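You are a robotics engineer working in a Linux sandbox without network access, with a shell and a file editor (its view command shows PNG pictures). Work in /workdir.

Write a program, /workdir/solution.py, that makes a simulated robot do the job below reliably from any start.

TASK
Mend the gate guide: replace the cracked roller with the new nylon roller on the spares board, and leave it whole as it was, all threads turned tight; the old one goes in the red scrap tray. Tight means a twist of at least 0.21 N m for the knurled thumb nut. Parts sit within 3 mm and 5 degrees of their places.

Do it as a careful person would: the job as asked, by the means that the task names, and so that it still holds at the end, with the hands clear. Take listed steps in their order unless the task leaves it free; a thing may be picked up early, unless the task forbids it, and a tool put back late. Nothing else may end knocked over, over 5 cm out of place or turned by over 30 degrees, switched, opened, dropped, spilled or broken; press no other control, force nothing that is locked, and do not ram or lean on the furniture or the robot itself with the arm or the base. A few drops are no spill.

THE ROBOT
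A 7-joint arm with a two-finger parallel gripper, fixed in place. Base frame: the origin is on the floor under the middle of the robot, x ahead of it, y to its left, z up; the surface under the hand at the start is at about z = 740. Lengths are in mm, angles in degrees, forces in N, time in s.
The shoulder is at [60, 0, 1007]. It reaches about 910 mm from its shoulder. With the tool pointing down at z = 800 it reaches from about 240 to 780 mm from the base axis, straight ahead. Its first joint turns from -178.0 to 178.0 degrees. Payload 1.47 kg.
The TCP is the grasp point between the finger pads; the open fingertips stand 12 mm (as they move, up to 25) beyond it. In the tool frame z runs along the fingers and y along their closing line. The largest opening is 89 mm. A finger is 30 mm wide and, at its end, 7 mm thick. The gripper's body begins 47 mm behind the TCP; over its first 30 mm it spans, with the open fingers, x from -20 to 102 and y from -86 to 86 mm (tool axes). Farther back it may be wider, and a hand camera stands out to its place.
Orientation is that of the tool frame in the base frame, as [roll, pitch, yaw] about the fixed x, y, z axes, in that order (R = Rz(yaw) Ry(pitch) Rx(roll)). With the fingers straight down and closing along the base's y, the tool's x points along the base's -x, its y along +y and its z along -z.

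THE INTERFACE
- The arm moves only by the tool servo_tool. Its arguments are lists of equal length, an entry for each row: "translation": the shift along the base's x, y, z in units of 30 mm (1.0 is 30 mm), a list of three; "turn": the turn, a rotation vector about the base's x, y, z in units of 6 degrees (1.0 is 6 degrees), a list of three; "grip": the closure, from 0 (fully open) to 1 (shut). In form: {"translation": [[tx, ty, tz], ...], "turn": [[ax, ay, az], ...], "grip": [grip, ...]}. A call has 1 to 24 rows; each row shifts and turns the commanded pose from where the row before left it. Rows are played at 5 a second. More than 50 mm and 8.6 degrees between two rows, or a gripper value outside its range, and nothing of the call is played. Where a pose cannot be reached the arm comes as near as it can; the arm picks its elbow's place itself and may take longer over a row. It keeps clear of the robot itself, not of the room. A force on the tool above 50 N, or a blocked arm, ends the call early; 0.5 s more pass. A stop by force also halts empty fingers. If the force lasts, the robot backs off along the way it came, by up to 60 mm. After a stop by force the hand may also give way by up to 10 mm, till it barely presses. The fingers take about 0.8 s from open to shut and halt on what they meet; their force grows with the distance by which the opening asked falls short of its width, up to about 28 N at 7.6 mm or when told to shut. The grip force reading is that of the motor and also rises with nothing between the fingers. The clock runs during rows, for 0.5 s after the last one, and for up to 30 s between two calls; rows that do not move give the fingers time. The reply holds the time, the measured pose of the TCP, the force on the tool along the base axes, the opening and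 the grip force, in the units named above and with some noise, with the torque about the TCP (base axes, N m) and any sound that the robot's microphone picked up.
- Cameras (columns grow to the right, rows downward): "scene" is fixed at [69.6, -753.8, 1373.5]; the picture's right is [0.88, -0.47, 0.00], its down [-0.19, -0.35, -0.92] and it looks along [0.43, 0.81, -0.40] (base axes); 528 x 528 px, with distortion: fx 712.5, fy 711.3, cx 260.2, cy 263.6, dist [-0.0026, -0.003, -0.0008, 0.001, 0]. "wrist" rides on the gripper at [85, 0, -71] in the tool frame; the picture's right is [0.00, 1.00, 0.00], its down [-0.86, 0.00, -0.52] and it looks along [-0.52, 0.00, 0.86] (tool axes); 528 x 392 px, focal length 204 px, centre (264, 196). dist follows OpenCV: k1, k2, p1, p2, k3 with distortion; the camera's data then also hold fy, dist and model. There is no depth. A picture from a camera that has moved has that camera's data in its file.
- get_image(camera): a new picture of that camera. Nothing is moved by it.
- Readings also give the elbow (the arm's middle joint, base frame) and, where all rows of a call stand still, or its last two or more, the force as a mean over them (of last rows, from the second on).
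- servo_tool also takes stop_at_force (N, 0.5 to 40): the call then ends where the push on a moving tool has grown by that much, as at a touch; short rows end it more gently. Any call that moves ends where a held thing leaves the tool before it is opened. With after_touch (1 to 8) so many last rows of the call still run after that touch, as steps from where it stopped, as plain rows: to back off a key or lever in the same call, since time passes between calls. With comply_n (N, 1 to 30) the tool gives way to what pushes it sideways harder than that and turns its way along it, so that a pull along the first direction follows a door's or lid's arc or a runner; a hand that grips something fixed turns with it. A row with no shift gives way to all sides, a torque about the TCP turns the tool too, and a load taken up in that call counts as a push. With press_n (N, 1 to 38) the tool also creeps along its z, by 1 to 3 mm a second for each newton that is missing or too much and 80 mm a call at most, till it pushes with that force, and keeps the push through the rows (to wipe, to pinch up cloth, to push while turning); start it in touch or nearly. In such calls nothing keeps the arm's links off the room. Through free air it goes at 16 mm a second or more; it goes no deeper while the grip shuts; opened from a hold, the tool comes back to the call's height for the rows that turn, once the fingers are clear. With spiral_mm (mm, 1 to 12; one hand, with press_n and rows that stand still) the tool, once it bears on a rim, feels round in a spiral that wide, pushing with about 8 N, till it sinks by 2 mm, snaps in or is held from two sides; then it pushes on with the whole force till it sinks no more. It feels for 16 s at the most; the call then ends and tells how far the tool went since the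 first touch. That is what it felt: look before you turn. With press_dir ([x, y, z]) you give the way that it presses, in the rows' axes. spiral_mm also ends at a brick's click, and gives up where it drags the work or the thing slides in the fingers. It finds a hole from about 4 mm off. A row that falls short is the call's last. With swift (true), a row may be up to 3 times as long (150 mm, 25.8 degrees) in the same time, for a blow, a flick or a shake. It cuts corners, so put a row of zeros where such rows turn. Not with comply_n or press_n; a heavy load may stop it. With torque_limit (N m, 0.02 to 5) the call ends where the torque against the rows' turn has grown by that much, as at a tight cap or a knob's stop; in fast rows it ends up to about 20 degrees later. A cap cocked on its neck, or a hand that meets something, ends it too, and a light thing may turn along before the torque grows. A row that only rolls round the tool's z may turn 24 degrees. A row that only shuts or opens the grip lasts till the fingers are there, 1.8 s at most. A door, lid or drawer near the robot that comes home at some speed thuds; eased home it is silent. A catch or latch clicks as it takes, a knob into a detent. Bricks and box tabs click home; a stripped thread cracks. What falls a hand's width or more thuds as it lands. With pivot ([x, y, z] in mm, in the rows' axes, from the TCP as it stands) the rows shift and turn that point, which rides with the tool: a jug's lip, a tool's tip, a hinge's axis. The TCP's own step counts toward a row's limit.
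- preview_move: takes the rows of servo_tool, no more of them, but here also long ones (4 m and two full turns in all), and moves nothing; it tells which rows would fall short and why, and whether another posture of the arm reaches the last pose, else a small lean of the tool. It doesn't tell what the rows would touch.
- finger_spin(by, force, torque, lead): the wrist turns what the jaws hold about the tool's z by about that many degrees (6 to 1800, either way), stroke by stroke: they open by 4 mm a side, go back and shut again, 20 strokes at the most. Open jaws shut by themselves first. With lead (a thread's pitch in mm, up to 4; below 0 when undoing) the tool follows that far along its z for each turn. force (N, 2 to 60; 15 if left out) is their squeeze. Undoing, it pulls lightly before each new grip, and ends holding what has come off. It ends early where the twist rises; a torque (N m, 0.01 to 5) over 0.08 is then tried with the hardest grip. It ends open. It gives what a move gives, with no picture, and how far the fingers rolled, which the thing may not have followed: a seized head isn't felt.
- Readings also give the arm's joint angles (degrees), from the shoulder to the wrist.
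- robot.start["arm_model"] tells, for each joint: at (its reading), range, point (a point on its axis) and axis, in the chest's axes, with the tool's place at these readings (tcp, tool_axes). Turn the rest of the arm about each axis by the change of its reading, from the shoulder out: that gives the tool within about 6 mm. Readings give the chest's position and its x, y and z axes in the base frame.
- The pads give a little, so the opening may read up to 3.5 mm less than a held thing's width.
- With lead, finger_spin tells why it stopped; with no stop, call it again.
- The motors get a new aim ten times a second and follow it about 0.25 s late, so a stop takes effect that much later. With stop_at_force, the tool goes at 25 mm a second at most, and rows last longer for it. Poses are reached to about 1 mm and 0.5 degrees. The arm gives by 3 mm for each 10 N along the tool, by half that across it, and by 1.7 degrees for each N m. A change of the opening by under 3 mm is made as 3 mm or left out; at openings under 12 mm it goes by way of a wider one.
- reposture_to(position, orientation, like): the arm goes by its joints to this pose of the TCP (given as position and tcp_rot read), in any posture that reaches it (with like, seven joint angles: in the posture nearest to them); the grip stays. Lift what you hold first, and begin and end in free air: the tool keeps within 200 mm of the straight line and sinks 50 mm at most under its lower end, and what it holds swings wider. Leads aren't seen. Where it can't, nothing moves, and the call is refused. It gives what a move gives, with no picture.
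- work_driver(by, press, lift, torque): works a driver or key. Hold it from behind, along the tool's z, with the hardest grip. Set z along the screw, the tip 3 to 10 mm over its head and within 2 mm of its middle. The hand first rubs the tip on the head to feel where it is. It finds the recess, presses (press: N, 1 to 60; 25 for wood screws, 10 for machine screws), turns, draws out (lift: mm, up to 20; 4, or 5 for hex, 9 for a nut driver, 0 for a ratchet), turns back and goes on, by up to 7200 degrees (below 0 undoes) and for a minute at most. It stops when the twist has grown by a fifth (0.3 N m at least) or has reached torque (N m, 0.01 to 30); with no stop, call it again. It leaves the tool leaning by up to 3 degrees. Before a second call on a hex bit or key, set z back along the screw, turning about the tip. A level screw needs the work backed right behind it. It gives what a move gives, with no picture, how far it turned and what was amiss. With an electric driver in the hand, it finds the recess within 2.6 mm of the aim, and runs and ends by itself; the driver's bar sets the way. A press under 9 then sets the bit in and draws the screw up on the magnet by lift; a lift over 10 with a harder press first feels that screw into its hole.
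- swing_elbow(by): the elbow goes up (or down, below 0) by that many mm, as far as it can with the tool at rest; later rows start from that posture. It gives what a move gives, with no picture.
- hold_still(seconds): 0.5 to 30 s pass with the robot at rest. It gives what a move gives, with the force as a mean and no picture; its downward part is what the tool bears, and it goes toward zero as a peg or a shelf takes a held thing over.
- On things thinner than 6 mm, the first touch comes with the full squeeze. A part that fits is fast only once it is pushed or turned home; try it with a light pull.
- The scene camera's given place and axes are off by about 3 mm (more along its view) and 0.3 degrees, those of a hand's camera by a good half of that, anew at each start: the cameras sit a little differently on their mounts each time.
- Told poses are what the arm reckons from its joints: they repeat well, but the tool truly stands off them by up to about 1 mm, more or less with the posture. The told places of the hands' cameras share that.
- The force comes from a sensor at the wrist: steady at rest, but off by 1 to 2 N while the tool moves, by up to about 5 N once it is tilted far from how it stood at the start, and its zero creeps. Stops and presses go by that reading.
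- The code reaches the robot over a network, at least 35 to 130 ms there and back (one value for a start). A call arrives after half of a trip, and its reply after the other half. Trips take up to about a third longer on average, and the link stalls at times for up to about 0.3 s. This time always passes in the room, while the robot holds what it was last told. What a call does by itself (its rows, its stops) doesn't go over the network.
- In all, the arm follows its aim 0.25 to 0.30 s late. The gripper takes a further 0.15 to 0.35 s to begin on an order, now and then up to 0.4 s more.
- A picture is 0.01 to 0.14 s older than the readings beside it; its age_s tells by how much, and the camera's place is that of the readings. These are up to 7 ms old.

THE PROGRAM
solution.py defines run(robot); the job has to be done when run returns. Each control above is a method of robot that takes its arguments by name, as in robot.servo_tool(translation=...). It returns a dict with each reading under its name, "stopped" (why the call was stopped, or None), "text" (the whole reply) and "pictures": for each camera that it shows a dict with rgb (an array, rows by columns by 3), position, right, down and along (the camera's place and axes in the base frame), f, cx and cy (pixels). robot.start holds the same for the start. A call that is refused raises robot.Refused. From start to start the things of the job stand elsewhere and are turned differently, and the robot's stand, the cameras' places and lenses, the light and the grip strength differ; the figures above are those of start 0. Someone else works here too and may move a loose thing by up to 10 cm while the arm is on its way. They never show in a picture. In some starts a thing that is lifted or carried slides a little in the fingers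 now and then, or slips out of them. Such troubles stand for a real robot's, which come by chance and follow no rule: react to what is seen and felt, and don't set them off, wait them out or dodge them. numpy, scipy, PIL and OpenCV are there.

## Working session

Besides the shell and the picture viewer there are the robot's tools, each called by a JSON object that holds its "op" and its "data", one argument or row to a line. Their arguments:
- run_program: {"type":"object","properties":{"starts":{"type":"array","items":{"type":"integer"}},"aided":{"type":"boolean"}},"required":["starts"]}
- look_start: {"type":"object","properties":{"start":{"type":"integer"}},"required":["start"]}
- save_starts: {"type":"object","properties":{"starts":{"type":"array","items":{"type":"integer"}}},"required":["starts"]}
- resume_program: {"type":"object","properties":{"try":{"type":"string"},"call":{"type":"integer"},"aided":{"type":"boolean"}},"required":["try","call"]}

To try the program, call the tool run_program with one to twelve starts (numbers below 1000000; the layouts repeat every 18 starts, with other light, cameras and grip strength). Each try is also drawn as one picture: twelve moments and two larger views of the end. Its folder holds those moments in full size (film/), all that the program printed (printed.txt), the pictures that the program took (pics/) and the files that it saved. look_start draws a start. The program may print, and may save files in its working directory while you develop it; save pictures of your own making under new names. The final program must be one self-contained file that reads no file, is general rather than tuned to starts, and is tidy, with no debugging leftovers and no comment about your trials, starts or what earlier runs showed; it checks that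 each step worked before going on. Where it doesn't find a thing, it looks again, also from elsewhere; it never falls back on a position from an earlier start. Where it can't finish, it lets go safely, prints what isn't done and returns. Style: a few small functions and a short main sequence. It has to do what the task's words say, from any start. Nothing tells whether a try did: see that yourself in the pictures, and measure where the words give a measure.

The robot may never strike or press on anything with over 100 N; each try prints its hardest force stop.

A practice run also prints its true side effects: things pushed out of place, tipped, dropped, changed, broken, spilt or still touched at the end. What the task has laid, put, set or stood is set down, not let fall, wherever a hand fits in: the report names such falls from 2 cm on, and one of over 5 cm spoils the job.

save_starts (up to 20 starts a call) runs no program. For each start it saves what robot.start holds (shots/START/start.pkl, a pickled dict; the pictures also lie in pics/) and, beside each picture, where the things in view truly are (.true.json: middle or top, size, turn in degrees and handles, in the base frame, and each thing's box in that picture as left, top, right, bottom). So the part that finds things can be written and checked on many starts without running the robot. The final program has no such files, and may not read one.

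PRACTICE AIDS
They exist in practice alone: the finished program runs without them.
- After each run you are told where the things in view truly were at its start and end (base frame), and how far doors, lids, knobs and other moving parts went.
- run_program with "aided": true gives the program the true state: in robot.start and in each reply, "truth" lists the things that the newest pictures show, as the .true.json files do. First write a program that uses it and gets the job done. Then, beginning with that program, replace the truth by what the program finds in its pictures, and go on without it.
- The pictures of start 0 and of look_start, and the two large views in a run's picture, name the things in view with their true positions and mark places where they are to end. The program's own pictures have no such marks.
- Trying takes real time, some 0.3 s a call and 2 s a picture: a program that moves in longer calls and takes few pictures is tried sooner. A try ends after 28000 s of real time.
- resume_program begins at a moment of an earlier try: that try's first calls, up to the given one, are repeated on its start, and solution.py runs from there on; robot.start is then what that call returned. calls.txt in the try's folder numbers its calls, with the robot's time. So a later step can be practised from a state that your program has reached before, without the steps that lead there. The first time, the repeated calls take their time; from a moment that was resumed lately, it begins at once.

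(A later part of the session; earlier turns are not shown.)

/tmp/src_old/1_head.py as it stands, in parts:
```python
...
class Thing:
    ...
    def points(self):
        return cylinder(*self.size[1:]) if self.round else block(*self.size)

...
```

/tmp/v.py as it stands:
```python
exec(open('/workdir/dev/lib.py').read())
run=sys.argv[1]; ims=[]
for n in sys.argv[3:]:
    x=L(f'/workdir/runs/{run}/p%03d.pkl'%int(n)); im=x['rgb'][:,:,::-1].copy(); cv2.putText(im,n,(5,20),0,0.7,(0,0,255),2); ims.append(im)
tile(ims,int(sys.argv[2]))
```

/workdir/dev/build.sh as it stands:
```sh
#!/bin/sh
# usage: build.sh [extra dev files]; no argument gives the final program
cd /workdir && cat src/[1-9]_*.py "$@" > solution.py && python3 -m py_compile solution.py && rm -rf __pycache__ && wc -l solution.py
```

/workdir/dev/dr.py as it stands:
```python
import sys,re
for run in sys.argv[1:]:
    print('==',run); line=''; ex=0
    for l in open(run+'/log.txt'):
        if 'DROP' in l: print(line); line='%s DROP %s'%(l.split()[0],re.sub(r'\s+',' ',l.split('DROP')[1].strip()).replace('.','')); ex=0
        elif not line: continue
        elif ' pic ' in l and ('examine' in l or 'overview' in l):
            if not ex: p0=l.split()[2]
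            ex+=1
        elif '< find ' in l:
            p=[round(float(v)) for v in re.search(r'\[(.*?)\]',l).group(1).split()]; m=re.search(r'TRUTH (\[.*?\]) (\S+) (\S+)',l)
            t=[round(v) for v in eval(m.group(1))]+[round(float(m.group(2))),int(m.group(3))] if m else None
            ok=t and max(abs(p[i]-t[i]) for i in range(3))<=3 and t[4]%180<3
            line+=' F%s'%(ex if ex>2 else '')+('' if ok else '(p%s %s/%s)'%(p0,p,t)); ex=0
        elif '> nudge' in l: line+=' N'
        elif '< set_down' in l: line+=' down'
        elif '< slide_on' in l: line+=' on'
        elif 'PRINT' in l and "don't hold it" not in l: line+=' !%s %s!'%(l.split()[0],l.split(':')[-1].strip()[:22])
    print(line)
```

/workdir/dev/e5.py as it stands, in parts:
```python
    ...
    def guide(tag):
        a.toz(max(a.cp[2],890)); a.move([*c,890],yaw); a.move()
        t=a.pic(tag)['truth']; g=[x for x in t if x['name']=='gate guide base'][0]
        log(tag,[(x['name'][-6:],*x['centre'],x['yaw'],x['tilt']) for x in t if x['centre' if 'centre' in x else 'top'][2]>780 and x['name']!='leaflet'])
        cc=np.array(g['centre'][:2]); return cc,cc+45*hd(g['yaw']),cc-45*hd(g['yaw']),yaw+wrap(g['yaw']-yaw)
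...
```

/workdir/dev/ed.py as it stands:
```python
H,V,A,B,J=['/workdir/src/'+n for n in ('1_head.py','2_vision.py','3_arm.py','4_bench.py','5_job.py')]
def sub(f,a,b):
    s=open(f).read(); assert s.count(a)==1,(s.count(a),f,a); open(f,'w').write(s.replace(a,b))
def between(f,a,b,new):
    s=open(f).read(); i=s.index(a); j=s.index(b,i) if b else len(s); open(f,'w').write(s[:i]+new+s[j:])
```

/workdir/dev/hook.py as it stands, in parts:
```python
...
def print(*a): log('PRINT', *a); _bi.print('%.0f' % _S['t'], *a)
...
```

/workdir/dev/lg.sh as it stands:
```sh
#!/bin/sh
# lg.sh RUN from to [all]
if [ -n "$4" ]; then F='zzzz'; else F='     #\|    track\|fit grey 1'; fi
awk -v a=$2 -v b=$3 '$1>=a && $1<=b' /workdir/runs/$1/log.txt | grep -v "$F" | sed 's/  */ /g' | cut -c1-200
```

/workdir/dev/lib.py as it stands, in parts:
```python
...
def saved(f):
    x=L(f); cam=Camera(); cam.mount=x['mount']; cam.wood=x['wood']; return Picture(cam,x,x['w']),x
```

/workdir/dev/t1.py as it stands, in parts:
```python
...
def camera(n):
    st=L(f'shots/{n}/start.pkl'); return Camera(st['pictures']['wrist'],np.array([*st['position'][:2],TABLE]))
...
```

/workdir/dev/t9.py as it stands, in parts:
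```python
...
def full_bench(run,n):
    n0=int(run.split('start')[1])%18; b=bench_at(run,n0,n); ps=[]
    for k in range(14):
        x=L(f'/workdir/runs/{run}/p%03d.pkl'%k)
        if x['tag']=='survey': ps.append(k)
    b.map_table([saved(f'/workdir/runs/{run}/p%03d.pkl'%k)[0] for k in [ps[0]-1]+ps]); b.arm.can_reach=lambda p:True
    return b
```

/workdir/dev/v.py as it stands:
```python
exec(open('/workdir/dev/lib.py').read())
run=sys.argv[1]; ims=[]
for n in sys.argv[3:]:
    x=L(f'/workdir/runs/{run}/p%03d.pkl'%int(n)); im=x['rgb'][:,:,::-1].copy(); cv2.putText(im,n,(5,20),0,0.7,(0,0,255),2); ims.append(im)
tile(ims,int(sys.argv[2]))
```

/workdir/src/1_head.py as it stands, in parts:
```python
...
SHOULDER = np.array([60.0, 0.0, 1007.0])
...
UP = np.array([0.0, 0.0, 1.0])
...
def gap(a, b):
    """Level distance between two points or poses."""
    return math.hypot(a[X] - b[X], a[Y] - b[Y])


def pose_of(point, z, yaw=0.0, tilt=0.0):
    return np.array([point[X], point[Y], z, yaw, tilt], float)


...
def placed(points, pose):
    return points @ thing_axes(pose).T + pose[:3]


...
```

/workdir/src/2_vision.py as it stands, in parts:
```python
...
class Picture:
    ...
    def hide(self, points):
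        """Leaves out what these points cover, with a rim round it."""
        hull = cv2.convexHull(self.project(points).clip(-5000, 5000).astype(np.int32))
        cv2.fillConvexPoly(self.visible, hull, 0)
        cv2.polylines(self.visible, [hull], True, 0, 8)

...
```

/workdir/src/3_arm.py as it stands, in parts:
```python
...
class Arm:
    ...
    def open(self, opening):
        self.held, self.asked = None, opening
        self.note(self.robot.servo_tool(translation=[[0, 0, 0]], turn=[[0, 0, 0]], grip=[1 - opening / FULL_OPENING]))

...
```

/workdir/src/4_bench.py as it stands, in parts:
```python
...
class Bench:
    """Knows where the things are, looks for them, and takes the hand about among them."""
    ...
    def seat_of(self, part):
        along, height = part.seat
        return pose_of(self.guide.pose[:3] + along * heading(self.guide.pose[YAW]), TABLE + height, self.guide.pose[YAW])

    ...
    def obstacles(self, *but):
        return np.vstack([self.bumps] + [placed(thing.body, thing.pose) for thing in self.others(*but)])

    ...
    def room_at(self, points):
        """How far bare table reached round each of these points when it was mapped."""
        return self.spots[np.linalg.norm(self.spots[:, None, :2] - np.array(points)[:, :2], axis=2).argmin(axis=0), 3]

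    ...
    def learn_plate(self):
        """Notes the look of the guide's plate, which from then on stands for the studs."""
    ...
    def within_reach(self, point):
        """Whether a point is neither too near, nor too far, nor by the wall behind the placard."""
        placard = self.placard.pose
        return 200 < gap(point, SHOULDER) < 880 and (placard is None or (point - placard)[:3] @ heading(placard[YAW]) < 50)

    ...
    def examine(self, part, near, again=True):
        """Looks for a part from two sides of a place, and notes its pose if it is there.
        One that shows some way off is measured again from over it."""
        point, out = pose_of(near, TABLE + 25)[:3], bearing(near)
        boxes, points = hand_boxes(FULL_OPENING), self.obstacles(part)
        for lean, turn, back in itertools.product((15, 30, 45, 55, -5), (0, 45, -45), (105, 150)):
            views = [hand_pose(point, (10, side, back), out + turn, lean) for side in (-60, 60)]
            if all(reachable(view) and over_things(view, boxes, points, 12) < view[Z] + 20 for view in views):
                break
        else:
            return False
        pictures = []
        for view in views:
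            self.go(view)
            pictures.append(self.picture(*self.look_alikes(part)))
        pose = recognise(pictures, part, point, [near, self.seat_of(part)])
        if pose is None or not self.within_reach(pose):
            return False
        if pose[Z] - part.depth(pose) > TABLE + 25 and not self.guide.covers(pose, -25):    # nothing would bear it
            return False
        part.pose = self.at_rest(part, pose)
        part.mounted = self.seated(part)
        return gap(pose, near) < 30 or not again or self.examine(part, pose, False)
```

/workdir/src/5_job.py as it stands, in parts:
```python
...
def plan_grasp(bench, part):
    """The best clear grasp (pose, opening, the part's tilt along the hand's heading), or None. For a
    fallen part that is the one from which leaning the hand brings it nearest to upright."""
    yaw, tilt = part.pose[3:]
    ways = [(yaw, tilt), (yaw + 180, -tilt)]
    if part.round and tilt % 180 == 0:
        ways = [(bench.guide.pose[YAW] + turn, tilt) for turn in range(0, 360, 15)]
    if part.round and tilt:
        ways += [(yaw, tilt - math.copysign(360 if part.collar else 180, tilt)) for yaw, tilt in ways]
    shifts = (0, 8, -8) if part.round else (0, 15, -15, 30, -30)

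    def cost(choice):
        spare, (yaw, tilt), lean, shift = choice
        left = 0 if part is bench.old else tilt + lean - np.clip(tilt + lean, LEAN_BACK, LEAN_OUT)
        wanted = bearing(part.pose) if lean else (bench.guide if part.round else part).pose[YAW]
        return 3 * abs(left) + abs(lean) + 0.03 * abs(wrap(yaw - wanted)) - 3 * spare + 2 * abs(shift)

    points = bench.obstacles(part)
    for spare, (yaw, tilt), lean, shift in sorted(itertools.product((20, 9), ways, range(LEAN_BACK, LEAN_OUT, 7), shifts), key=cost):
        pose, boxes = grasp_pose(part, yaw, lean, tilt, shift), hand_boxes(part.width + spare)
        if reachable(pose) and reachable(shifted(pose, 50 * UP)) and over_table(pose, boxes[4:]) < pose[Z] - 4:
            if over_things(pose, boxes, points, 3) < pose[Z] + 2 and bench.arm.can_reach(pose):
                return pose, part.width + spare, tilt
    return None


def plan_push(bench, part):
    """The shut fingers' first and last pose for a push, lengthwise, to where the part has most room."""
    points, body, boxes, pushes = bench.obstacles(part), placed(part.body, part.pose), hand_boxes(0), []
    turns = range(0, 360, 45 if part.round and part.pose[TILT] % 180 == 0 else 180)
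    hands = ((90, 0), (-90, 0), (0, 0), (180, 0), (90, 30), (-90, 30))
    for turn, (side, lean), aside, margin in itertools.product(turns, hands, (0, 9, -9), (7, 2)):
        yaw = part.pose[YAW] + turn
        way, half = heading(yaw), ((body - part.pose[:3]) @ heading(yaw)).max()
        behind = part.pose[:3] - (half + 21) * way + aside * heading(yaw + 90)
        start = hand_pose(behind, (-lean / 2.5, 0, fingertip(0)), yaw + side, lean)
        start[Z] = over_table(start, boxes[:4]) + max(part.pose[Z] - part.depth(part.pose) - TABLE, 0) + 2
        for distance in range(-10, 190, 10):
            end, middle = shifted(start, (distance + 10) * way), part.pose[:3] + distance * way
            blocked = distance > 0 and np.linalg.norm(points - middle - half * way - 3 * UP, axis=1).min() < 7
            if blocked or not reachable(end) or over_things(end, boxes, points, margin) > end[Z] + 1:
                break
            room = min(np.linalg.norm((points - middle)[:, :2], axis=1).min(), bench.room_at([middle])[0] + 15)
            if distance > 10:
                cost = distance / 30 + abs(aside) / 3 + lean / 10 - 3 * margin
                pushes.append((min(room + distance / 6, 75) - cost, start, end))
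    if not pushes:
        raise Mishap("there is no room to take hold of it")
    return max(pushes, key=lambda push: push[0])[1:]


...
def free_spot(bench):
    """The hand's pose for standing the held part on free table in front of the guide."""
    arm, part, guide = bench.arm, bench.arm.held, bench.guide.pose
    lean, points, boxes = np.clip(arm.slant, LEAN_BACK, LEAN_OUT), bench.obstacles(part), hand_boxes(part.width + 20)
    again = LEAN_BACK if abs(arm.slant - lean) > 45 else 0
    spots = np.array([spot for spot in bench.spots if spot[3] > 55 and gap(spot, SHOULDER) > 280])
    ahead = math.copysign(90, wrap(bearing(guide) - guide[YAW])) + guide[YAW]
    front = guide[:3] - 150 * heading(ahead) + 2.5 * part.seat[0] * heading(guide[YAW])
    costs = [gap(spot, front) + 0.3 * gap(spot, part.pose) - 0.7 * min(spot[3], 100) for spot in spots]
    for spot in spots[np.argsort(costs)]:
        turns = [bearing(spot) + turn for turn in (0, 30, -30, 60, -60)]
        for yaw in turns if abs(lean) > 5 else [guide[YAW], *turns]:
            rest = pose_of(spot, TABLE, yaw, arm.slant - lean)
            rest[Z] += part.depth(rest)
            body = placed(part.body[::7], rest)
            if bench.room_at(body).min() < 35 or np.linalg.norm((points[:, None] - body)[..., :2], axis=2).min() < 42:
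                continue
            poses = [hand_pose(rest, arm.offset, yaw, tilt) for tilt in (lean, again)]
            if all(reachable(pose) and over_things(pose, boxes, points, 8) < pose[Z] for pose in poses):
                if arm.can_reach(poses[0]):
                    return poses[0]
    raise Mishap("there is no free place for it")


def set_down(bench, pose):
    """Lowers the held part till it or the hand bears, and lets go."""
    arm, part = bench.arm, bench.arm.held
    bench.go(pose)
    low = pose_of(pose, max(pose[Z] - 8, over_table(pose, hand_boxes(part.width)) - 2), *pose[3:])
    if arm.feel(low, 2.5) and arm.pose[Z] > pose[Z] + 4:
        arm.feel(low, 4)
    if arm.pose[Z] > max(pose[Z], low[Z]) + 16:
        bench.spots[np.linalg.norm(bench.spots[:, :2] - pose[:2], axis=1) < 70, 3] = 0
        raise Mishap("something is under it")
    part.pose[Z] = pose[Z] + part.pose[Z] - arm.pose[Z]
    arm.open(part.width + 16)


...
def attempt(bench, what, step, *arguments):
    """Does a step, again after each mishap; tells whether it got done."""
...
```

{"op": "run_program", "data": {
  "starts": [11,14,16,17,3,5,7,12],
  "aided": true
}}

```text
start 11: the program ran to its end; ended at 2201 s after 992 calls; force stops 0; side effects: none; picture: runs/032_start11/film.png
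truly, at the start (base frame, mm): gate guide base middle [667.0, 157.0, 789.0], turned -54.0 degrees; nylon roller middle [641.0, 193.0, 786.0], turned -54.0 degrees; roller spacer middle [641.0, 193.0, 812.0], turned -54.0 degrees; nylon roller middle [750.0, 433.0, 775.0], turned 1.0 degrees; roller spacer middle [694.0, 121.0, 812.0], turned -54.0 degrees; guide bridge middle [667.0, 157.0, 823.0], turned -54.0 degrees; knurled thumb nut middle [641.0, 193.0, 835.0], turned -54.0 degrees; knurled thumb nut middle [694.0, 121.0, 835.0], turned -54.0 degrees; cracked roller middle [694.0, 121.0, 786.0], turned -54.0 degrees; guide scrap top [692.0, -71.0, 744.0], turned -97.0 degrees
truly, at the end (base frame, mm): 
583 off bridge: the fingers don't hold it
726 on bridge: the fingers don't hold it
884 off bridge: the fingers don't hold it
973 off bridge: the fingers don't hold it
1086 on bridge: the fingers don't hold it
1292 off bridge: the fingers don't hold it
1455 on bridge: the fingers don't hold it
1685 off spacer: the fingers don't hold it
1810 on spacer: the fingers don't hold it
1937 off spacer: the fingers don't hold it
2063 on spacer: the fingers don't hold it
2201 END True

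start 14: the program ran to its end; ended at 1917 s after 906 calls; force stops 0; side effects: none; picture: runs/032_start14/film.png
truly, at the start (base frame, mm): gate guide base middle [540.0, -393.0, 789.0], turned -154.0 degrees; nylon roller middle [580.0, -374.0, 786.0], turned -154.0 degrees; roller spacer middle [580.0, -374.0, 812.0], turned -154.0 degrees; nylon roller middle [655.0, -218.0, 775.0], turned 158.0 degrees; roller spacer middle [499.0, -413.0, 812.0], turned -154.0 degrees; guide bridge middle [540.0, -393.0, 823.0], turned -154.0 degrees; knurled thumb nut middle [580.0, -374.0, 835.0], turned -154.0 degrees; knurled thumb nut middle [499.0, -413.0, 835.0], turned -154.0 degrees; cracked roller middle [499.0, -413.0, 786.0], turned -154.0 degrees; guide scrap top [407.0, -578.0, 744.0], turned -145.0 degrees; red scrap tray middle [407.0, -578.0, 757.0], turned -145.0 degrees; leaflet middle [749.0, -523.0, 873.0], turned -135.0 degrees
truly, at the end (base frame, mm): gate guide base middle [537.0, -390.0, 789.0], turned -154.0 degrees; nylon roller middle [578.0, -371.0, 786.0], turned -73.0 degrees; roller spacer middle [577.0, -371.0, 812.0], turned -73.0 degrees; nylon roller middle [655.0, -218.0, 775.0], turned 158.0 degrees; roller spacer middle [347.0, -377.0, 746.0], turned -33.0 degrees; guide bridge middle [475.0, -249.0, 744.0], turned 149.0 degrees; knurled thumb nut middle [572.0, -216.0, 748.0], turned 62.0 degrees; knurled thumb nut middle [379.0, -313.0, 748.0], turned -4.0 degrees; cracked roller middle [496.0, -410.0, 786.0], turned -146.0 degrees; guide scrap top [407.0, -578.0, 744.0], turned -145.0 degrees; red scrap tray middle [407.0, -578.0, 757.0], turned -145.0 degrees
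599 off bridge: the fingers don't hold it
755 on bridge: the fingers don't hold it
949 off bridge: the fingers don't hold it
1114 on bridge: the fingers don't hold it
1195 off bridge: the fingers don't hold it
1300 on bridge: the fingers don't hold it
1397 off spacer: the fingers don't hold it
1524 on spacer: the fingers don't hold it
1610 off spacer: the fingers don't hold it
1742 on spacer: the fingers don't hold it
1917 END True

start 16: the program ran to its end; ended at 2504 s after 1348 calls; force stops 0; side effects: none; picture: runs/032_start16/film.png
truly, at the start (base frame, mm): gate guide base middle [559.0, 275.0, 789.0], turned -88.0 degrees; nylon roller middle [557.0, 320.0, 786.0], turned -88.0 degrees; roller spacer middle [557.0, 320.0, 812.0], turned -88.0 degrees; nylon roller middle [643.0, 517.0, 775.0], turned -92.0 degrees; roller spacer middle [561.0, 230.0, 812.0], turned -88.0 degrees; guide bridge middle [559.0, 275.0, 823.0], turned -88.0 degrees; knurled thumb nut middle [557.0, 320.0, 835.0], turned -88.0 degrees; knurled thumb nut middle [561.0, 230.0, 835.0], turned -88.0 degrees; cracked roller middle [561.0, 230.0, 786.0], turned -88.0 degrees; guide scrap top [593.0, -11.0, 744.0], turned -93.0 degrees; red scrap tray middle [593.0, -11.0, 757.0], turned -93.0 degrees
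truly, at the end (base frame, mm): gate guide base middle [559.0, 275.0, 789.0], turned -88.0 degrees; nylon roller middle [557.0, 320.0, 786.0], turned -88.0 degrees; roller spacer middle [557.0, 320.0, 812.0], turned -88.0 degrees; nylon roller middle [643.0, 517.0, 775.0], turned -92.0 degrees; roller spacer middle [209.0, -112.0, 752.0], turned -138.0 degrees; guide bridge middle [399.0, 275.0, 744.0], turned -141.0 degrees; knurled thumb nut middle [401.0, 370.0, 748.0], turned -18.0 degrees; knurled thumb nut middle [433.0, 161.0, 748.0], turned 126.0 degrees; cracked roller middle [561.0, 230.0, 786.0], turned -88.0 degrees; guide scrap top [593.0, -11.0, 744.0], turned -93.0 degrees; red scrap tray middle [593.0, -11.0, 757.0], turned -93.0 degrees
536 off thumb nut: the fingers don't hold it
606 off thumb nut: the fingers don't hold it
695 off bridge: the fingers don't hold it
757 off bridge: it has moved
872 on bridge: the fingers don't hold it
994 off bridge: the fingers don't hold it
1171 on bridge: it doesn't go onto its stud
1298 off bridge: the fingers don't hold it
1468 on bridge: the fingers don't hold it
1588 on bridge: the fingers don't hold it
1745 off spacer: the fingers don't hold it
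1879 on spacer: the fingers don't hold it
1963 off spacer: the fingers don't hold it
2093 off spacer: it isn't to be seen
2235 off spacer: it isn't to be seen
2363 off spacer: it isn't to be seen
2502 off spacer: it isn't to be seen
2504 END False

start 17: the program ran to its end; ended at 1956 s after 869 calls; force stops 0; side effects: none; picture: runs/032_start17/film.png
truly, at the start (base frame, mm): gate guide base middle [470.0, 307.0, 789.0], turned -65.0 degrees; nylon roller middle [451.0, 348.0, 786.0], turned -65.0 degrees; roller spacer middle [451.0, 348.0, 812.0], turned -65.0 degrees; nylon roller middle [572.0, 467.0, 760.0], turned -1.0 degrees; roller spacer middle [488.0, 267.0, 812.0], turned -65.0 degrees; guide bridge middle [470.0, 307.0, 823.0], turned -65.0 degrees; knurled thumb nut middle [451.0, 348.0, 835.0], turned -65.0 degrees; knurled thumb nut middle [488.0, 267.0, 835.0], turned -65.0 degrees; cracked roller middle [488.0, 267.0, 786.0], turned -65.0 degrees; guide scrap top [562.0, 81.0, 744.0], turned -62.0 degrees
truly, at the end (base frame, mm): 
555 off bridge: the fingers don't hold it
741 on bridge: the fingers don't hold it
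837 off bridge: the fingers don't hold it
1016 on bridge: the fingers don't hold it
1160 off bridge: the fingers don't hold it
1287 on bridge: the fingers don't hold it
1408 off spacer: the fingers don't hold it
1547 on spacer: the fingers don't hold it
1686 off spacer: the fingers don't hold it
1819 on spacer: the fingers don't hold it
1956 END True

start 3: the program ran to its end; ended at 1985 s after 991 calls; force stops 0; side effects: none; picture: runs/032_start3/film.png
truly, at the start (base frame, mm): gate guide base middle [548.0, 259.0, 789.0], turned -109.0 degrees; nylon roller middle [562.0, 302.0, 786.0], turned -109.0 degrees; roller spacer middle [562.0, 302.0, 812.0], turned -109.0 degrees; nylon roller middle [540.0, 460.0, 775.0], turned 0.0 degrees; roller spacer middle [533.0, 217.0, 812.0], turned -109.0 degrees; guide bridge middle [548.0, 259.0, 823.0], turned -109.0 degrees; knurled thumb nut middle [562.0, 302.0, 835.0], turned -109.0 degrees; knurled thumb nut middle [533.0, 217.0, 835.0], turned -109.0 degrees; cracked roller middle [533.0, 217.0, 786.0], turned -109.0 degrees; guide scrap top [623.0, -27.0, 744.0], turned -63.0 degrees; red scrap tray middle [623.0, -27.0, 757.0], turned -63.0 degrees
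truly, at the end (base frame, mm): gate guide base middle [547.0, 259.0, 789.0], turned -109.0 degrees; nylon roller middle [562.0, 302.0, 786.0], turned -109.0 degrees; roller spacer middle [562.0, 302.0, 812.0], turned -109.0 degrees; nylon roller middle [540.0, 460.0, 775.0], turned 0.0 degrees; roller spacer middle [419.0, 147.0, 746.0], turned -9.0 degrees; guide bridge middle [404.0, 324.0, 744.0], turned -167.0 degrees; knurled thumb nut middle [435.0, 419.0, 748.0], turned -171.0 degrees; knurled thumb nut middle [389.0, 211.0, 748.0], turned 161.0 degrees; cracked roller middle [532.0, 217.0, 786.0], turned -23.0 degrees; guide scrap top [623.0, -27.0, 744.0], turned -63.0 degrees; red scrap tray middle [623.0, -27.0, 757.0], turned -63.0 degrees
533 off bridge: the fingers don't hold it
650 on bridge: the fingers don't hold it
808 off bridge: the fingers don't hold it
915 on bridge: the fingers don't hold it
1085 off bridge: the fingers don't hold it
1154 off bridge: the fingers shut to 0.0 mm
1269 on bridge: the fingers don't hold it
1478 off spacer: the fingers don't hold it
1597 on spacer: it met no seat
1729 off spacer: the fingers don't hold it
1853 on spacer: it met no seat
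1985 END True

start 5: the program ran to its end; ended at 1907 s after 900 calls; force stops 0; side effects: none; picture: runs/032_start5/film.png
truly, at the start (base frame, mm): gate guide base middle [190.0, -486.0, 789.0], turned -116.0 degrees; nylon roller middle [210.0, -446.0, 786.0], turned -116.0 degrees; roller spacer middle [210.0, -446.0, 812.0], turned -116.0 degrees; nylon roller middle [330.0, -583.0, 760.0], turned -148.0 degrees; roller spacer middle [170.0, -526.0, 812.0], turned -116.0 degrees; guide bridge middle [190.0, -486.0, 823.0], turned -116.0 degrees; knurled thumb nut middle [210.0, -446.0, 835.0], turned -116.0 degrees; knurled thumb nut middle [170.0, -526.0, 835.0], turned -116.0 degrees; cracked roller middle [170.0, -526.0, 786.0], turned -116.0 degrees; guide scrap top [-14.0, -527.0, 744.0], turned 171.0 degrees; spares board middle [492.0, -525.0, 747.0], turned 175.0 degrees
truly, at the end (base frame, mm): 
555 off bridge: the fingers don't hold it
724 on bridge: the fingers don't hold it
841 off bridge: the fingers don't hold it
951 on bridge: the fingers don't hold it
1123 off bridge: the fingers don't hold it
1276 on bridge: the fingers don't hold it
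1453 off spacer: the fingers don't hold it
1580 on spacer: the fingers don't hold it
1672 off spacer: the fingers don't hold it
1807 on spacer: the fingers don't hold it
1907 END True

start 7: the program ran to its end; ended at 2091 s after 1031 calls; force stops 0; side effects: none; picture: runs/032_start7/film.png
truly, at the start (base frame, mm): gate guide base middle [498.0, 334.0, 789.0], turned -76.0 degrees; nylon roller middle [487.0, 378.0, 786.0], turned -76.0 degrees; roller spacer middle [487.0, 378.0, 812.0], turned -76.0 degrees; nylon roller middle [539.0, 507.0, 775.0], turned 167.0 degrees; roller spacer middle [508.0, 291.0, 812.0], turned -76.0 degrees; guide bridge middle [498.0, 334.0, 823.0], turned -76.0 degrees; knurled thumb nut middle [487.0, 378.0, 835.0], turned -76.0 degrees; knurled thumb nut middle [508.0, 291.0, 835.0], turned -76.0 degrees; cracked roller middle [508.0, 291.0, 786.0], turned -76.0 degrees; guide scrap top [569.0, 10.0, 744.0], turned -97.0 degrees
truly, at the end (base frame, mm): gate guide base middle [497.0, 334.0, 789.0], turned -76.0 degrees; nylon roller middle [486.0, 377.0, 786.0], turned -77.0 degrees; roller spacer middle [486.0, 377.0, 812.0], turned -77.0 degrees; nylon roller middle [539.0, 507.0, 775.0], turned 167.0 degrees; roller spacer middle [433.0, 143.0, 746.0], turned 161.0 degrees; guide bridge middle [336.0, 303.0, 744.0], turned 18.0 degrees; knurled thumb nut middle [321.0, 416.0, 748.0], turned -6.0 degrees; knurled thumb nut middle [384.0, 191.0, 748.0], turned 107.0 degrees; cracked roller middle [507.0, 290.0, 786.0], turned -76.0 degrees; guide scrap top [569.0, 10.0, 744.0], turned -97.0 degrees; red scrap tray middle [569.0, 10.0, 757.0], turned -97.0 degrees
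608 off bridge: the fingers don't hold it
787 on bridge: the fingers don't hold it
934 off bridge: the fingers don't hold it
1037 on bridge: the fingers don't hold it
1200 off bridge: the fingers don't hold it
1302 on bridge: the fingers don't hold it
1438 off spacer: the fingers don't hold it
1562 on spacer: the fingers don't hold it
1678 off spacer: the fingers don't hold it
1801 on spacer: the fingers don't hold it
1928 off spacer: the fingers don't hold it
2000 off spacer: the fingers don't hold it
2091 END True

start 12: the program ran to its end; ended at 2182 s after 1012 calls; force stops 0; side effects: none; picture: runs/032_start12/film.png
truly, at the start (base frame, mm): gate guide base middle [251.0, -466.0, 789.0], turned -175.0 degrees; nylon roller middle [296.0, -462.0, 786.0], turned -175.0 degrees; roller spacer middle [296.0, -462.0, 812.0], turned -175.0 degrees; nylon roller middle [254.0, -590.0, 760.0], turned 144.0 degrees; roller spacer middle [206.0, -469.0, 812.0], turned -175.0 degrees; guide bridge middle [251.0, -466.0, 823.0], turned -175.0 degrees; knurled thumb nut middle [296.0, -462.0, 835.0], turned -175.0 degrees; knurled thumb nut middle [206.0, -469.0, 835.0], turned -175.0 degrees; cracked roller middle [206.0, -469.0, 786.0], turned -175.0 degrees; guide scrap top [-8.0, -557.0, 744.0], turned -172.0 degrees; red scrap tray middle [-8.0, -557.0, 757.0], turned -172.0 degrees; leaflet middle [260.0, -750.0, 873.0], turned 180.0 degrees
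truly, at the end (base frame, mm): gate guide base middle [251.0, -465.0, 789.0], turned -176.0 degrees; nylon roller middle [296.0, -461.0, 786.0], turned 180.0 degrees; roller spacer middle [296.0, -461.0, 812.0], turned -175.0 degrees; nylon roller middle [254.0, -590.0, 760.0], turned 144.0 degrees; roller spacer middle [189.0, -448.0, 758.0], turned 177.0 degrees; guide bridge middle [252.0, -305.0, 744.0], turned 62.0 degrees; knurled thumb nut middle [348.0, -305.0, 748.0], turned -155.0 degrees; knurled thumb nut middle [124.0, -337.0, 748.0], turned 163.0 degrees; cracked roller middle [206.0, -468.0, 786.0], turned -175.0 degrees; guide scrap top [-8.0, -557.0, 744.0], turned -172.0 degrees; red scrap tray middle [-8.0, -557.0, 757.0], turned -172.0 degrees
552 off bridge: the fingers don't hold it
672 on bridge: the fingers don't hold it
849 off bridge: the fingers don't hold it
965 on bridge: the fingers don't hold it
1130 off bridge: the fingers don't hold it
1247 on bridge: the fingers don't hold it
1437 off spacer: the fingers don't hold it
1571 on spacer: the fingers don't hold it
1658 off spacer: the fingers don't hold it
1773 on spacer: it has moved
1882 on spacer: the fingers don't hold it
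1976 on spacer: there is no room to take hold of it
2072 on spacer: there is no room to take hold of it
2159 on spacer: there is no room to take hold of it
2182 END False
```

```bash
cd /workdir; python3 dev/dr.py runs/032_* | grep "==\|N\|!\|(" | cut -c1-250; dev/lg.sh 032_start12 1882 1980 | grep -v "hyp\|patches\|preview\| pic " | cut -c1-170 | tail
```

```text
== runs/032_start11
581.2 DROP bridge at [ -5 -100 845] F10(p22 [597, 104, 753, -15, -4]/[598, 107, 751, -15, 172]) down F
971.6 DROP bridge at [ -4 -93 861] F10(p65 [602, 111, 753, -10, -5]/[603, 114, 752, -10, 8]) down F
1083.9 DROP bridge at [ -1 0 877] F12(p80 [620, 106, 750, -54, 0]/[620, 108, 750, -54, 157]) N F N F(p94 [536, 219, 744, -55, 0]/[596, 137, 744, -54, 180]) on
1291.0 DROP bridge at [ -4 -100 846] F10(p100 [598, 108, 752, -29, -3]/[598, 110, 751, -28, 9]) down F
1453.2 DROP bridge at [ 0 0 877] F12(p115 [612, 99, 756, -57, 0]/[612, 101, 756, -56, 90]) down F on down
1684.0 DROP spacer at [ 45 -0 878] down F12(p135 [539, -70, 746, -54, 0]/[693, 120, 812, -52, 0])
1808.1 DROP spacer at [ 65 -78 826] F12(p150 [643, 50, 746, 0, 0]/[693, 120, 812, -52, 0]) on
1935.4 DROP spacer at [ 66 -84 808] F12(p166 [643, 56, 746, 0, 0]/[693, 120, 812, -52, 0]) down F(p179 [539, -70, 746, -54, 0]/[693, 120, 812, -52, 0])
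2061.4 DROP spacer at [ 69 -90 792] F12(p183 [641, 54, 746, 0, 0]/[693, 120, 812, -52, 0]) on down !2200.8 2200.8 PRINT END True!
== runs/032_start12
550.5 DROP bridge at [ 9 108 804] F10(p21 [250, -362, 751, -76, -5]/[250, -364, 751, 104, 6]) down F
963.9 DROP bridge at [ 7 90 857] F10(p70 [251, -358, 752, -75, -5]/[251, -360, 751, 105, 174]) down F on
1128.5 DROP bridge at [ 8 99 845] F10(p87 [252, -373, 752, -59, -5]/[252, -375, 752, 121, 174]) down F
1244.9 DROP bridge at [ 6 84 868] F10(p102 [252, -364, 752, -74, -5]/[252, -365, 751, 106, 174]) down F on down
1657.0 DROP spacer at [-44 0 866] down F12 !1772.9 it has moved! F14
1880.1 DROP spacer at [-45 0 877] F18 N !1976.1 there is no room to ta! F12 N !2071.6 there is no room to ta! F12 N !2159.1 there is no room to ta! !2181.9 2181.9 PRINT END False!
== runs/032_start14
598.0 DROP bridge at [ 3 69 860] F10 N F down F
754.0 DROP bridge at [ -1 -0 877] F12(p39 [528, -356, 768, 28, 0]/[528, -357, 768, -152, 90]) down F on
948.0 DROP bridge at [ 3 84 827] F10 N F down F
1740.3 DROP spacer at [-90 34 877] F12(p159 [416, -399, 752, 206, 90]/[416, -401, 752, 116, 90]) down F on down !1917.0 1917.0 PRINT END True!
== runs/032_start16
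693.8 DROP bridge at [ 3 89 792] F10 !756.9 it has moved! F12 down F
1112.8 DROP bridge at [ -0 0 866] !1170.7 it doesn't go onto its! down F10 on
1296.5 DROP bridge at [ 3 76 840] F10(p110 [492, 277, 750, 94, 0]/[491, 277, 750, -86, 22]) N F down F
1962.2 DROP spacer at [-108 60 802] !2092.8 it isn't to be seen! !2234.9 it isn't to be seen! !2362.8 it isn't to be seen! !2502.0 it isn't to be seen! !2503.5 2503.5 PRINT END False!
== runs/032_start17
553.2 DROP bridge at [ 1 54 878] F10(p21 [405, 287, 750, 115, 0]/[406, 288, 750, -65, 24]) N F down F
835.2 DROP bridge at [ 1 64 878] F12(p48 [400, 316, 758, 143, 6]/[401, 318, 755, -37, 13]) down F
1014.7 DROP bridge at [ -0 54 877] F12(p65 [391, 268, 752, 77, -5]/[391, 269, 751, -103, 8]) down F on
1158.6 DROP bridge at [ 2 101 803] F10(p84 [384, 268, 752, 46, -6]/[385, 269, 752, -134, 6]) down F
1817.8 DROP spacer at [-94 81 810] F12 on down !1955.7 1955.7 PRINT END True!
== runs/032_start3
648.3 DROP bridge at [ 4 39 878] F12 N F on
913.5 DROP bridge at [ 1 -0 878] F12 N F on
1083.7 DROP bridge at [ 8 91 809] F10 !1154.2 the fingers shut to 0.! F12 down F
1267.8 DROP bridge at [ 2 19 876] F12 N F on down
1596.1 DROP spacer at [-45 -0 832] !1597.3 it met no seat! down F12 on
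1850.9 DROP spacer at [-46 -1 831] !1852.7 it met no seat! down F12 on down !1985.1 1985.1 PRINT END True!
== runs/032_start5
553.3 DROP bridge at [-15 -79 821] F12 N F down F
949.7 DROP bridge at [-15 -48 866] F12 N F on
1121.5 DROP bridge at [-13 -45 867] F10(p85 [132, -452, 753, -144, 5]/[133, -452, 753, -145, 169]) down F
1274.3 DROP bridge at [ -32 -108 814] F10(p100 [91, -398, 752, -127, 7]/[92, -397, 754, -127, 172]) down F on down
1451.5 DROP spacer at [ 11 -66 845] F14(p118 [87, -457, 746, 0, 0]/[170, -526, 812, -116, 0]) down F(p133 [92, -423, 746, -116, 0]/[210, -446, 812, -167, 0])
1670.6 DROP spacer at [ 15 -58 861] F12(p149 [144, -497, 758, 0, 0]/[170, -526, 812, -116, 0]) down F(p162 [92, -425, 746, -116, 0]/[210, -446, 812, -167, 0])
1805.3 DROP spacer at [ 46 0 856] down !1906.9 1906.9 PRINT END True!
== runs/032_start7
606.4 DROP bridge at [ 6 103 844] F10(p26 [408, 326, 763, 69, -5]/[410, 324, 762, -111, 83]) down F(p37 [353, 304, 756, 76, 0]/[353, 303, 756, -104, 90]) down F
785.1 DROP bridge at [ 4 58 860] F10 N F on
1035.9 DROP bridge at [ 5 74 877] F10(p73 [427, 313, 753, 67, -5]/[428, 312, 752, -113, 171]) down F on
1799.7 DROP spacer at [-59 12 879] F14 on down !2090.8 2090.8 PRINT END True!
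1940.4 > put_on spacer[ 205.86 -466.2 857.5 4.3 0.2 ]
1940.4 > find spacer[ 205.86 -466.2 857.5 4.3 0.2 ]
1976.1 < find spacer[ 189.56 -445.69 758. 0. 0. ] = None TRUTH [189.0, -448.0, 758.0] 177.0 0 cpu 9.5
1976.1 < plan_grasp spacer[ 189.56 -445.69 758. 0. 0. ] = None TRUTH [189.0, -448.0, 758.0] 177.0 0 cpu 26.9
1976.1 > nudge spacer[ 189.56 -445.69 758. 0. 0. ]
1976.1 PRINT on spacer: there is no room to take hold of it
```

```bash
cd /workdir; cat > /tmp/e.py <<'E'
exec(open('/workdir/dev/ed.py').read())
sub(J,"hands, (0, 9, -9), (7, 2)):","hands, (0, 9, -9, 16, -16), (7, 2)):")
sub(J,'''            blocked = distance > 0 and np.linalg.norm(points - middle - half * way - 3 * UP, axis=1).min() < 7
''','''            front = middle + half * way + 1.5 * UP
            blocked = distance > 0 and np.linalg.norm((points - front) * (1, 1, 1.5), axis=1).min() < 7
''')
sub(B,"return 200 < gap(point, SHOULDER) < 880 and","return 200 < gap(point, (0, 0)) and gap(point, SHOULDER) < 880 and")
sub(B,"(15, 30, 45, 55, -5), (0, 45, -45)","(15, 30, 45, 55, -5, -25), (0, 45, -45)")
E
python3 /tmp/e.py
cat > dev/state.py <<'E'
# state.py RUN PIC : writes dev/st.py, which rebuilds the bench as it was at that picture
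exec(open('/workdir/dev/t9.py').read())
import base64,zlib
run,n=sys.argv[1],int(sys.argv[2]); b=full_bench(run,n); x=L(f'/workdir/runs/{run}/p%03d.pkl'%n)
now=[(t.pose,t.mounted) for t in b.things]
k=next(k for k in range(20) if L(f'/workdir/runs/{run}/p%03d.pkl'%k)['tag']=='close_look'); pic,y=saved(f'/workdir/runs/{run}/p%03d.pkl'%k)
for t,(name,pose,m) in zip(b.things,y['things']): t.pose=pose; t.mounted=m
swap=gap(b.seat_of(b.old),b.old.pose)>20
for t in b.things:
    if t.mounted: pic.hide(placed(t.outline,t.pose))
b.close_look=lambda *a:(pic,b.guide.pose,1); b.learn_plate()
S=dict(things=now,marks=b.marks,spots=b.spots,mount=x['mount'],wood=x['wood'],swap=swap)
open('/workdir/dev/st.py','w').write('''
import base64 as _b64, zlib as _z
_ST=_pk.loads(_z.decompress(_b64.b64decode(%r)))
def _bench(robot):
    b=Bench(robot); b.marks,b.spots,b.camera.mount,b.camera.wood=_ST['marks'],_ST['spots'],_ST['mount'],_ST['wood']
    if _ST['swap']:
        for p in (b.old,b.new,b.spacer,*b.sound): p.seat=(-p.seat[0],p.seat[1])
    for t,(pose,m) in zip(b.things,_ST['things']): t.pose,t.mounted=pose,m
    return b
'''%base64.b64encode(zlib.compress(pickle.dumps(S))))
E
dev/lg.sh 032_start12 1882 1900 | grep " pic " | head -2;  dev/lg.sh 032_start16 1963 1975 | grep " pic " | head -2
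```

```text
1888.2 pic 180 examine call 888
1892.2 pic 181 examine call 891
1969.7 pic 190 examine call 1018
1973.0 pic 191 examine call 1021
```

```bash
cd /workdir; cat > dev/one.py <<'E'

def _run(robot):
    b = _bench(robot); ok = attempt(b, 'on', put_on, b.spacer); attempt(b, 'away', withdraw); print('END', ok)
E
python3 dev/state.py 032_start12 181 && dev/build.sh dev/hook.py dev/st.py dev/one.py
```

```text
1252 solution.py
```

{"op": "resume_program", "data": {
  "try": "032_start12",
  "call": 891,
  "aided": true
}}

```text
start 12: the program ran to its end; ended at 2498 s after 300 calls; force stops 0; side effects: none; picture: runs/033_start12/film.png
truly, at the start (base frame, mm): gate guide base middle [251.0, -466.0, 789.0], turned -175.0 degrees; nylon roller middle [296.0, -462.0, 786.0], turned -175.0 degrees; roller spacer middle [296.0, -462.0, 812.0], turned -175.0 degrees; nylon roller middle [254.0, -590.0, 760.0], turned 144.0 degrees; roller spacer middle [206.0, -469.0, 812.0], turned -175.0 degrees; guide bridge middle [251.0, -466.0, 823.0], turned -175.0 degrees; knurled thumb nut middle [296.0, -462.0, 835.0], turned -175.0 degrees; knurled thumb nut middle [206.0, -469.0, 835.0], turned -175.0 degrees; cracked roller middle [206.0, -469.0, 786.0], turned -175.0 degrees; guide scrap top [-8.0, -557.0, 744.0], turned -172.0 degrees; red scrap tray middle [-8.0, -557.0, 757.0], turned -172.0 degrees; leaflet middle [260.0, -750.0, 873.0], turned 180.0 degrees
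truly, at the end (base frame, mm): gate guide base middle [251.0, -464.0, 789.0], turned -176.0 degrees; nylon roller middle [296.0, -461.0, 786.0], turned 180.0 degrees; roller spacer middle [296.0, -461.0, 812.0], turned -175.0 degrees; nylon roller middle [254.0, -590.0, 760.0], turned 144.0 degrees; roller spacer middle [206.0, -468.0, 772.0], turned -122.0 degrees; guide bridge middle [252.0, -305.0, 744.0], turned 62.0 degrees; knurled thumb nut middle [348.0, -305.0, 748.0], turned -155.0 degrees; knurled thumb nut middle [124.0, -337.0, 748.0], turned 163.0 degrees; cracked roller middle [178.0, -363.0, 760.0], turned -124.0 degrees; guide scrap top [-8.0, -557.0, 744.0], turned -172.0 degrees; red scrap tray middle [-8.0, -557.0, 757.0], turned -172.0 degrees
2061 on: it met no seat
2166 on: it met no seat
2272 on: it met no seat
2393 on: it isn't on its stud
2466 on: there is no room to take hold of it
2498 END False
```

```bash
cd /workdir; dev/lg.sh 033_start12 0 2170 | grep -v "hyp\|patches\|preview\| pic " | cut -c1-170 | head -40; python3 dev/v.py 033_start12 3 0 1 2 3 4 5; python3 -c "
import cv2; i=cv2.imread('/tmp/o.png'); cv2.imwrite('/tmp/o.png',cv2.resize(i,None,fx=.75,fy=.75,interpolation=cv2.INTER_AREA))"
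```

```text
 0.0 > put_on spacer[ 205.86 -466.2 857.5 4.3 0.2 ]
 0.0 > find spacer[ 205.86 -466.2 857.5 4.3 0.2 ]
1928.1 < find spacer[ 189.61 -445.73 758. 0. 0. ] = None TRUTH [189.0, -448.0, 758.0] 177.0 0 cpu 9.9
1928.1 < plan_grasp spacer[ 189.61 -445.73 758. 0. 0. ] = None TRUTH [189.0, -448.0, 758.0] 177.0 0 cpu 25.8
1928.1 > nudge spacer[ 189.61 -445.73 758. 0. 0. ]
1974.0 < nudge spacer[ 105.19 -529.94 758. 0. 0. ] = None TRUTH [174.0, -478.0, 758.0] -163.0 0 cpu 7.5
1974.0 > find spacer[ 105.19 -529.94 758. 0. 0. ]
1995.5 < find spacer[ 175.79 -476.65 758. 0. 0. ] = None TRUTH [174.0, -478.0, 758.0] -163.0 0 cpu 6.5
1995.5 < plan_grasp spacer[ 175.79 -476.65 758. 0. 0. ] = ([ 176.46 -476.41 780.06 -160.59 -7. ] 44 0.00) TRUTH [174.0, -478.0, 758.0] -163.0 0 cpu 0.5
1995.5 > pick_up spacer[ 175.79 -476.65 758. 0. 0. ]
2003.0 fit brass 1 from [ 175.79 -476.65 758. 0. 0. ] by [0.2 0.06 0. 0. 0. ] q 0.90 
2010.8 < pick_up spacer[ 175.79 -476.65 758. 0. 0. ] = None TRUTH [174.0, -478.0, 758.0] -163.0 0 cpu 0.5
2010.8 < free_spot = [ 75.76 -383.62 768.2 -57.69 -7.1 ] cpu 0.7
2010.8 > set_down [ 75.76 -383.62 768.2 -57.69 -7.1 ]
2024.7 < set_down [ 75.76 -383.62 768.2 -57.69 -7.1 ] = None cpu 0.5
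2024.7 > find spacer[ 74.84 -383.34 746. -57.79 0.2 ]
2033.7 < find spacer[ 75.68 -383.02 746. -57.79 0. ] = None TRUTH [75.0, -385.0, 746.0] -60.0 0 cpu 1.6
2033.7 < plan_grasp spacer[ 75.68 -383.02 746. -57.79 0. ] = ([ 75.68 -383.02 766.42 4.41 0. ] 44 0.00) TRUTH [75.0, -385.0, 746.0] -60.0 0 cpu 0.0
2039.9 > pick_up spacer[ 75.68 -383.02 746. -57.79 0. ]
2044.4 fit brass 1 from [ 75.68 -383.02 746. -57.79 0. ] by [ 0.02 -0.43 0. 0. 0. ] q 0.88 
2048.2 < pick_up spacer[ 75.68 -383.02 746. -57.79 0. ] = None TRUTH [75.0, -384.0, 746.0] -60.0 0 cpu 0.4
2048.2 > slide_on spacer[ 75.68 -383.02 746. -57.79 0. ]
2060.6 PRINT on: it met no seat
2060.6 < free_spot = [ 75.45 -383.12 766.2 4.35 0. ] cpu 1.2
2060.6 > set_down [ 75.45 -383.12 766.2 4.35 0. ]
2072.2 < set_down [ 75.45 -383.12 766.2 4.35 0. ] = None cpu 0.3
2123.7 > put_on spacer[ 76.6 -382.24 746. 4.1 0. ]
2123.7 > find spacer[ 76.6 -382.24 746. 4.1 0. ]
2135.5 < find spacer[ 76.91 -382.04 746. 4.1 0. ] = None TRUTH [76.0, -384.0, 746.0] -60.0 0 cpu 2.1
2135.5 < plan_grasp spacer[ 76.91 -382.04 746. 4.1 0. ] = ([ 76.91 -382.04 766.42 4.35 0. ] 44 0.00) TRUTH [76.0, -384.0, 746.0] -60.0 0 cpu 0.0
2141.9 > pick_up spacer[ 76.91 -382.04 746. 4.1 0. ]
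2146.7 fit brass 1 from [ 76.91 -382.04 746. 4.1 0. ] by [-0.42 -0.24 0. 0. 0. ] q 0.91 
2155.7 < pick_up spacer[ 76.91 -382.04 746. 4.1 0. ] = None TRUTH [76.0, -382.0, 746.0] -60.0 0 cpu 0.5
2155.7 > slide_on spacer[ 76.91 -382.04 746. 4.1 0. ]
2166.2 PRINT on: it met no seat
2166.2 < free_spot = [ 75.74 -383.27 765.9 -27.69 -0.1 ] cpu 1.2
2166.2 > set_down [ 75.74 -383.27 765.9 -27.69 -0.1 ]
```

View /tmp/o.png

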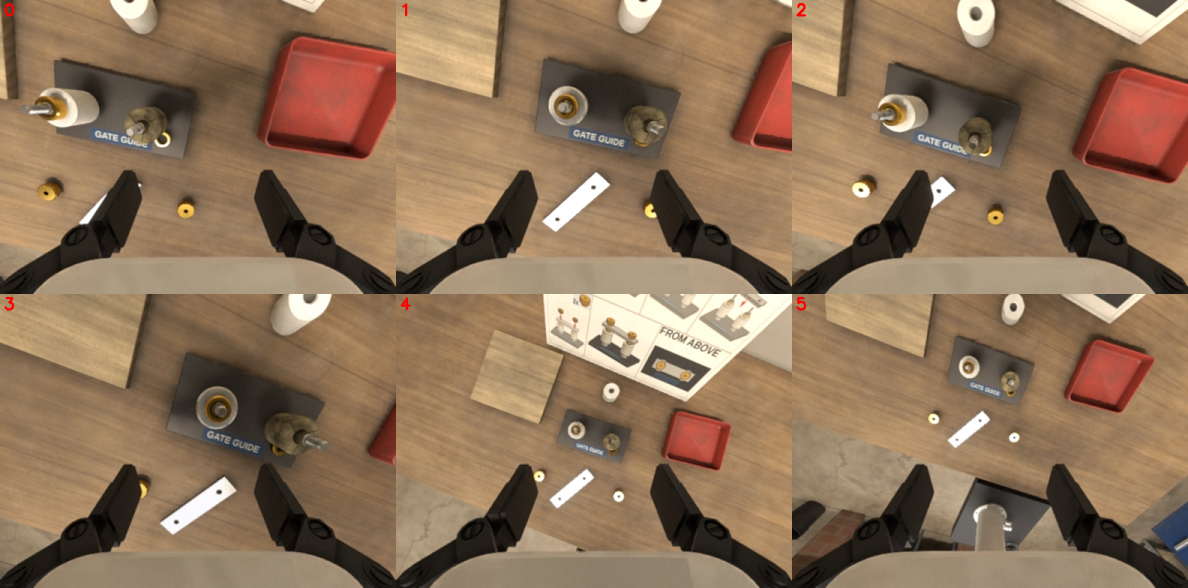

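```bash
cd /workdir; python3 - <<'E'
import pickle,glob
for k in range(0,22):
    x=pickle.load(open('runs/033_start12/p%03d.pkl'%k,'rb')); print(k,x['tag'],[t['centre'] for t in x['truth'] if 'cracked' in t['name']],end=' | ')
E
echo; dev/lg.sh 033_start12 2003 2025 all | grep -v "hyp\|patches\|preview" | cut -c1-170 | head -20
```

```text
0 examine [[206.0, -468.0, 786.0]] | 1 examine [[206.0, -468.0, 786.0]] | 2 examine [[206.0, -468.0, 786.0]] | 3 examine [[206.0, -468.0, 786.0]] | 4 overview [[206.0, -468.0, 786.0]] | 5 overview [[206.0, -468.0, 786.0]] | 6 examine [[206.0, -468.0, 786.0]] | 7 examine [[206.0, -468.0, 786.0]] | 8 examine [[206.0, -468.0, 786.0]] | 9 examine [[206.0, -468.0, 786.0]] | 10 examine [[206.0, -468.0, 786.0]] | 11 examine [[206.0, -468.0, 786.0]] | 12 pick_up [[206.0, -468.0, 786.0]] | 13 examine [[216.0, -459.0, 844.0]] | 14 examine [[216.0, -459.0, 844.0]] | 15 close_look [[216.0, -459.0, 844.0]] | 16 pick_up [[177.0, -425.0, 772.0]] | 17 examine [[177.0, -425.0, 772.0]] | 18 examine [[177.0, -425.0, 772.0]] | 19 examine [[177.0, -425.0, 772.0]] | 20 examine [[177.0, -425.0, 772.0]] | 21 examine [[177.0, -425.0, 772.0]] | 
2003.0 pic 12 pick_up call 46
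2003.0 fit brass 1 from [ 175.79 -476.65 758. 0. 0. ] by [0.2 0.06 0. 0. 0. ] q 0.90 
2004.4 #47 servo_ 2 [176.7, -476.3, 868.2] [-179.9, 6.9, -160.8] F [-0.3, 0.1, 0.2] Mz 0.01 w 44.1 j [69, -25, 101] 
2008.7 #48 servo_ 18 5 [176.8, -476.0, 779.8] [-179.9, 7.0, -160.8] F [-0.4, 0.4, 0.1] Mz 0.0 w 44.1 j [56, -35, 106] 
2010.8 #49 servo_ 1 [175.5, -477.6, 780.2] [-179.9, 7.1, -160.6] F [-2.0, -1.9, 0.0] Mz -0.06 w 24.0 j [56, -35, 105] 
2010.8 < pick_up spacer[ 175.79 -476.65 758. 0. 0. ] = None TRUTH [174.0, -478.0, 758.0] -163.0 0 cpu 0.5
2010.8 < free_spot = [ 75.76 -383.62 768.2 -57.69 -7.1 ] cpu 0.7
2010.8 > set_down [ 75.76 -383.62 768.2 -57.69 -7.1 ]
2016.7 #51 servo_ 19 9 [176.6, -475.7, 872.9] [-180.0, 7.1, -160.5] F [-0.3, 0.2, -0.1] Mz 0.0 w 24.0 j [70, -24, 100] 
2020.6 #52 servo_ 16 [75.4, -384.9, 793.4] [179.9, 7.3, -57.7] F [-0.2, 0.2, -0.2] Mz 0.0 w 24.0 j [82, -54, 11] 
2023.4 #53 servo_ 10 2.5 [75.2, -383.9, 768.4] [179.9, 7.3, -57.8] F [-0.3, 0.6, 0.4] Mz 0.0 w 24.0 j [76, -57, 13] stopped in row 10: the force on the tool changed by as
2024.7 #54 servo_ 1 [75.2, -383.9, 768.4] [179.9, 7.3, -57.8] F [-0.2, 0.5, 0.3] Mz 0.01 w 39.9 j [76, -57, 13] 
2024.7 < set_down [ 75.76 -383.62 768.2 -57.69 -7.1 ] = None cpu 0.5
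2024.7 > find spacer[ 74.84 -383.34 746. -57.79 0.2 ]
```

```bash
cd /workdir; cat > /tmp/e.py <<'E'
exec(open('/workdir/dev/ed.py').read())
sub(J,'''    points = bench.obstacles(part)
    for spare,''','''    points, body = bench.obstacles(part), placed(part.body, part.pose)
    if gaps(points[points[:, Z] > body[:, Z].max() + 5], body).min() < 4:      # it would lift what overhangs it
        return None
    for spare,''')
sub(H,'''def pose_of(point''','''def gaps(some, others):
    """Level distances between all pairs from two sets of points."""
    return np.linalg.norm(np.atleast_2d(some)[:, None, :2] - np.atleast_2d(others)[:, :2], axis=2)


def pose_of(point''')
sub(J,"np.linalg.norm((points[:, None] - body)[..., :2], axis=2).min() < 42","gaps(points, body).min() < 42")
sub(J,"room = min(np.linalg.norm((points - middle)[:, :2], axis=1).min(), bench.room_at([middle])[0] + 15)","room = min(gaps(points, middle).min(), bench.room_at(middle)[0] + 15)")
sub(J,"bench.spots[np.linalg.norm(bench.spots[:, :2] - pose[:2], axis=1) < 70, 3] = 0","bench.spots[gaps(pose, bench.spots)[0] < 70, 3] = 0")
sub(B,"self.spots[np.linalg.norm(self.spots[:, None, :2] - np.array(points)[:, :2], axis=2).argmin(axis=0), 3]","self.spots[gaps(self.spots, points).argmin(axis=0), 3]")
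E
python3 /tmp/e.py; python3 dev/state.py 032_start16 191 && dev/build.sh dev/hook.py dev/st.py dev/one.py
```

```text
1259 solution.py
```

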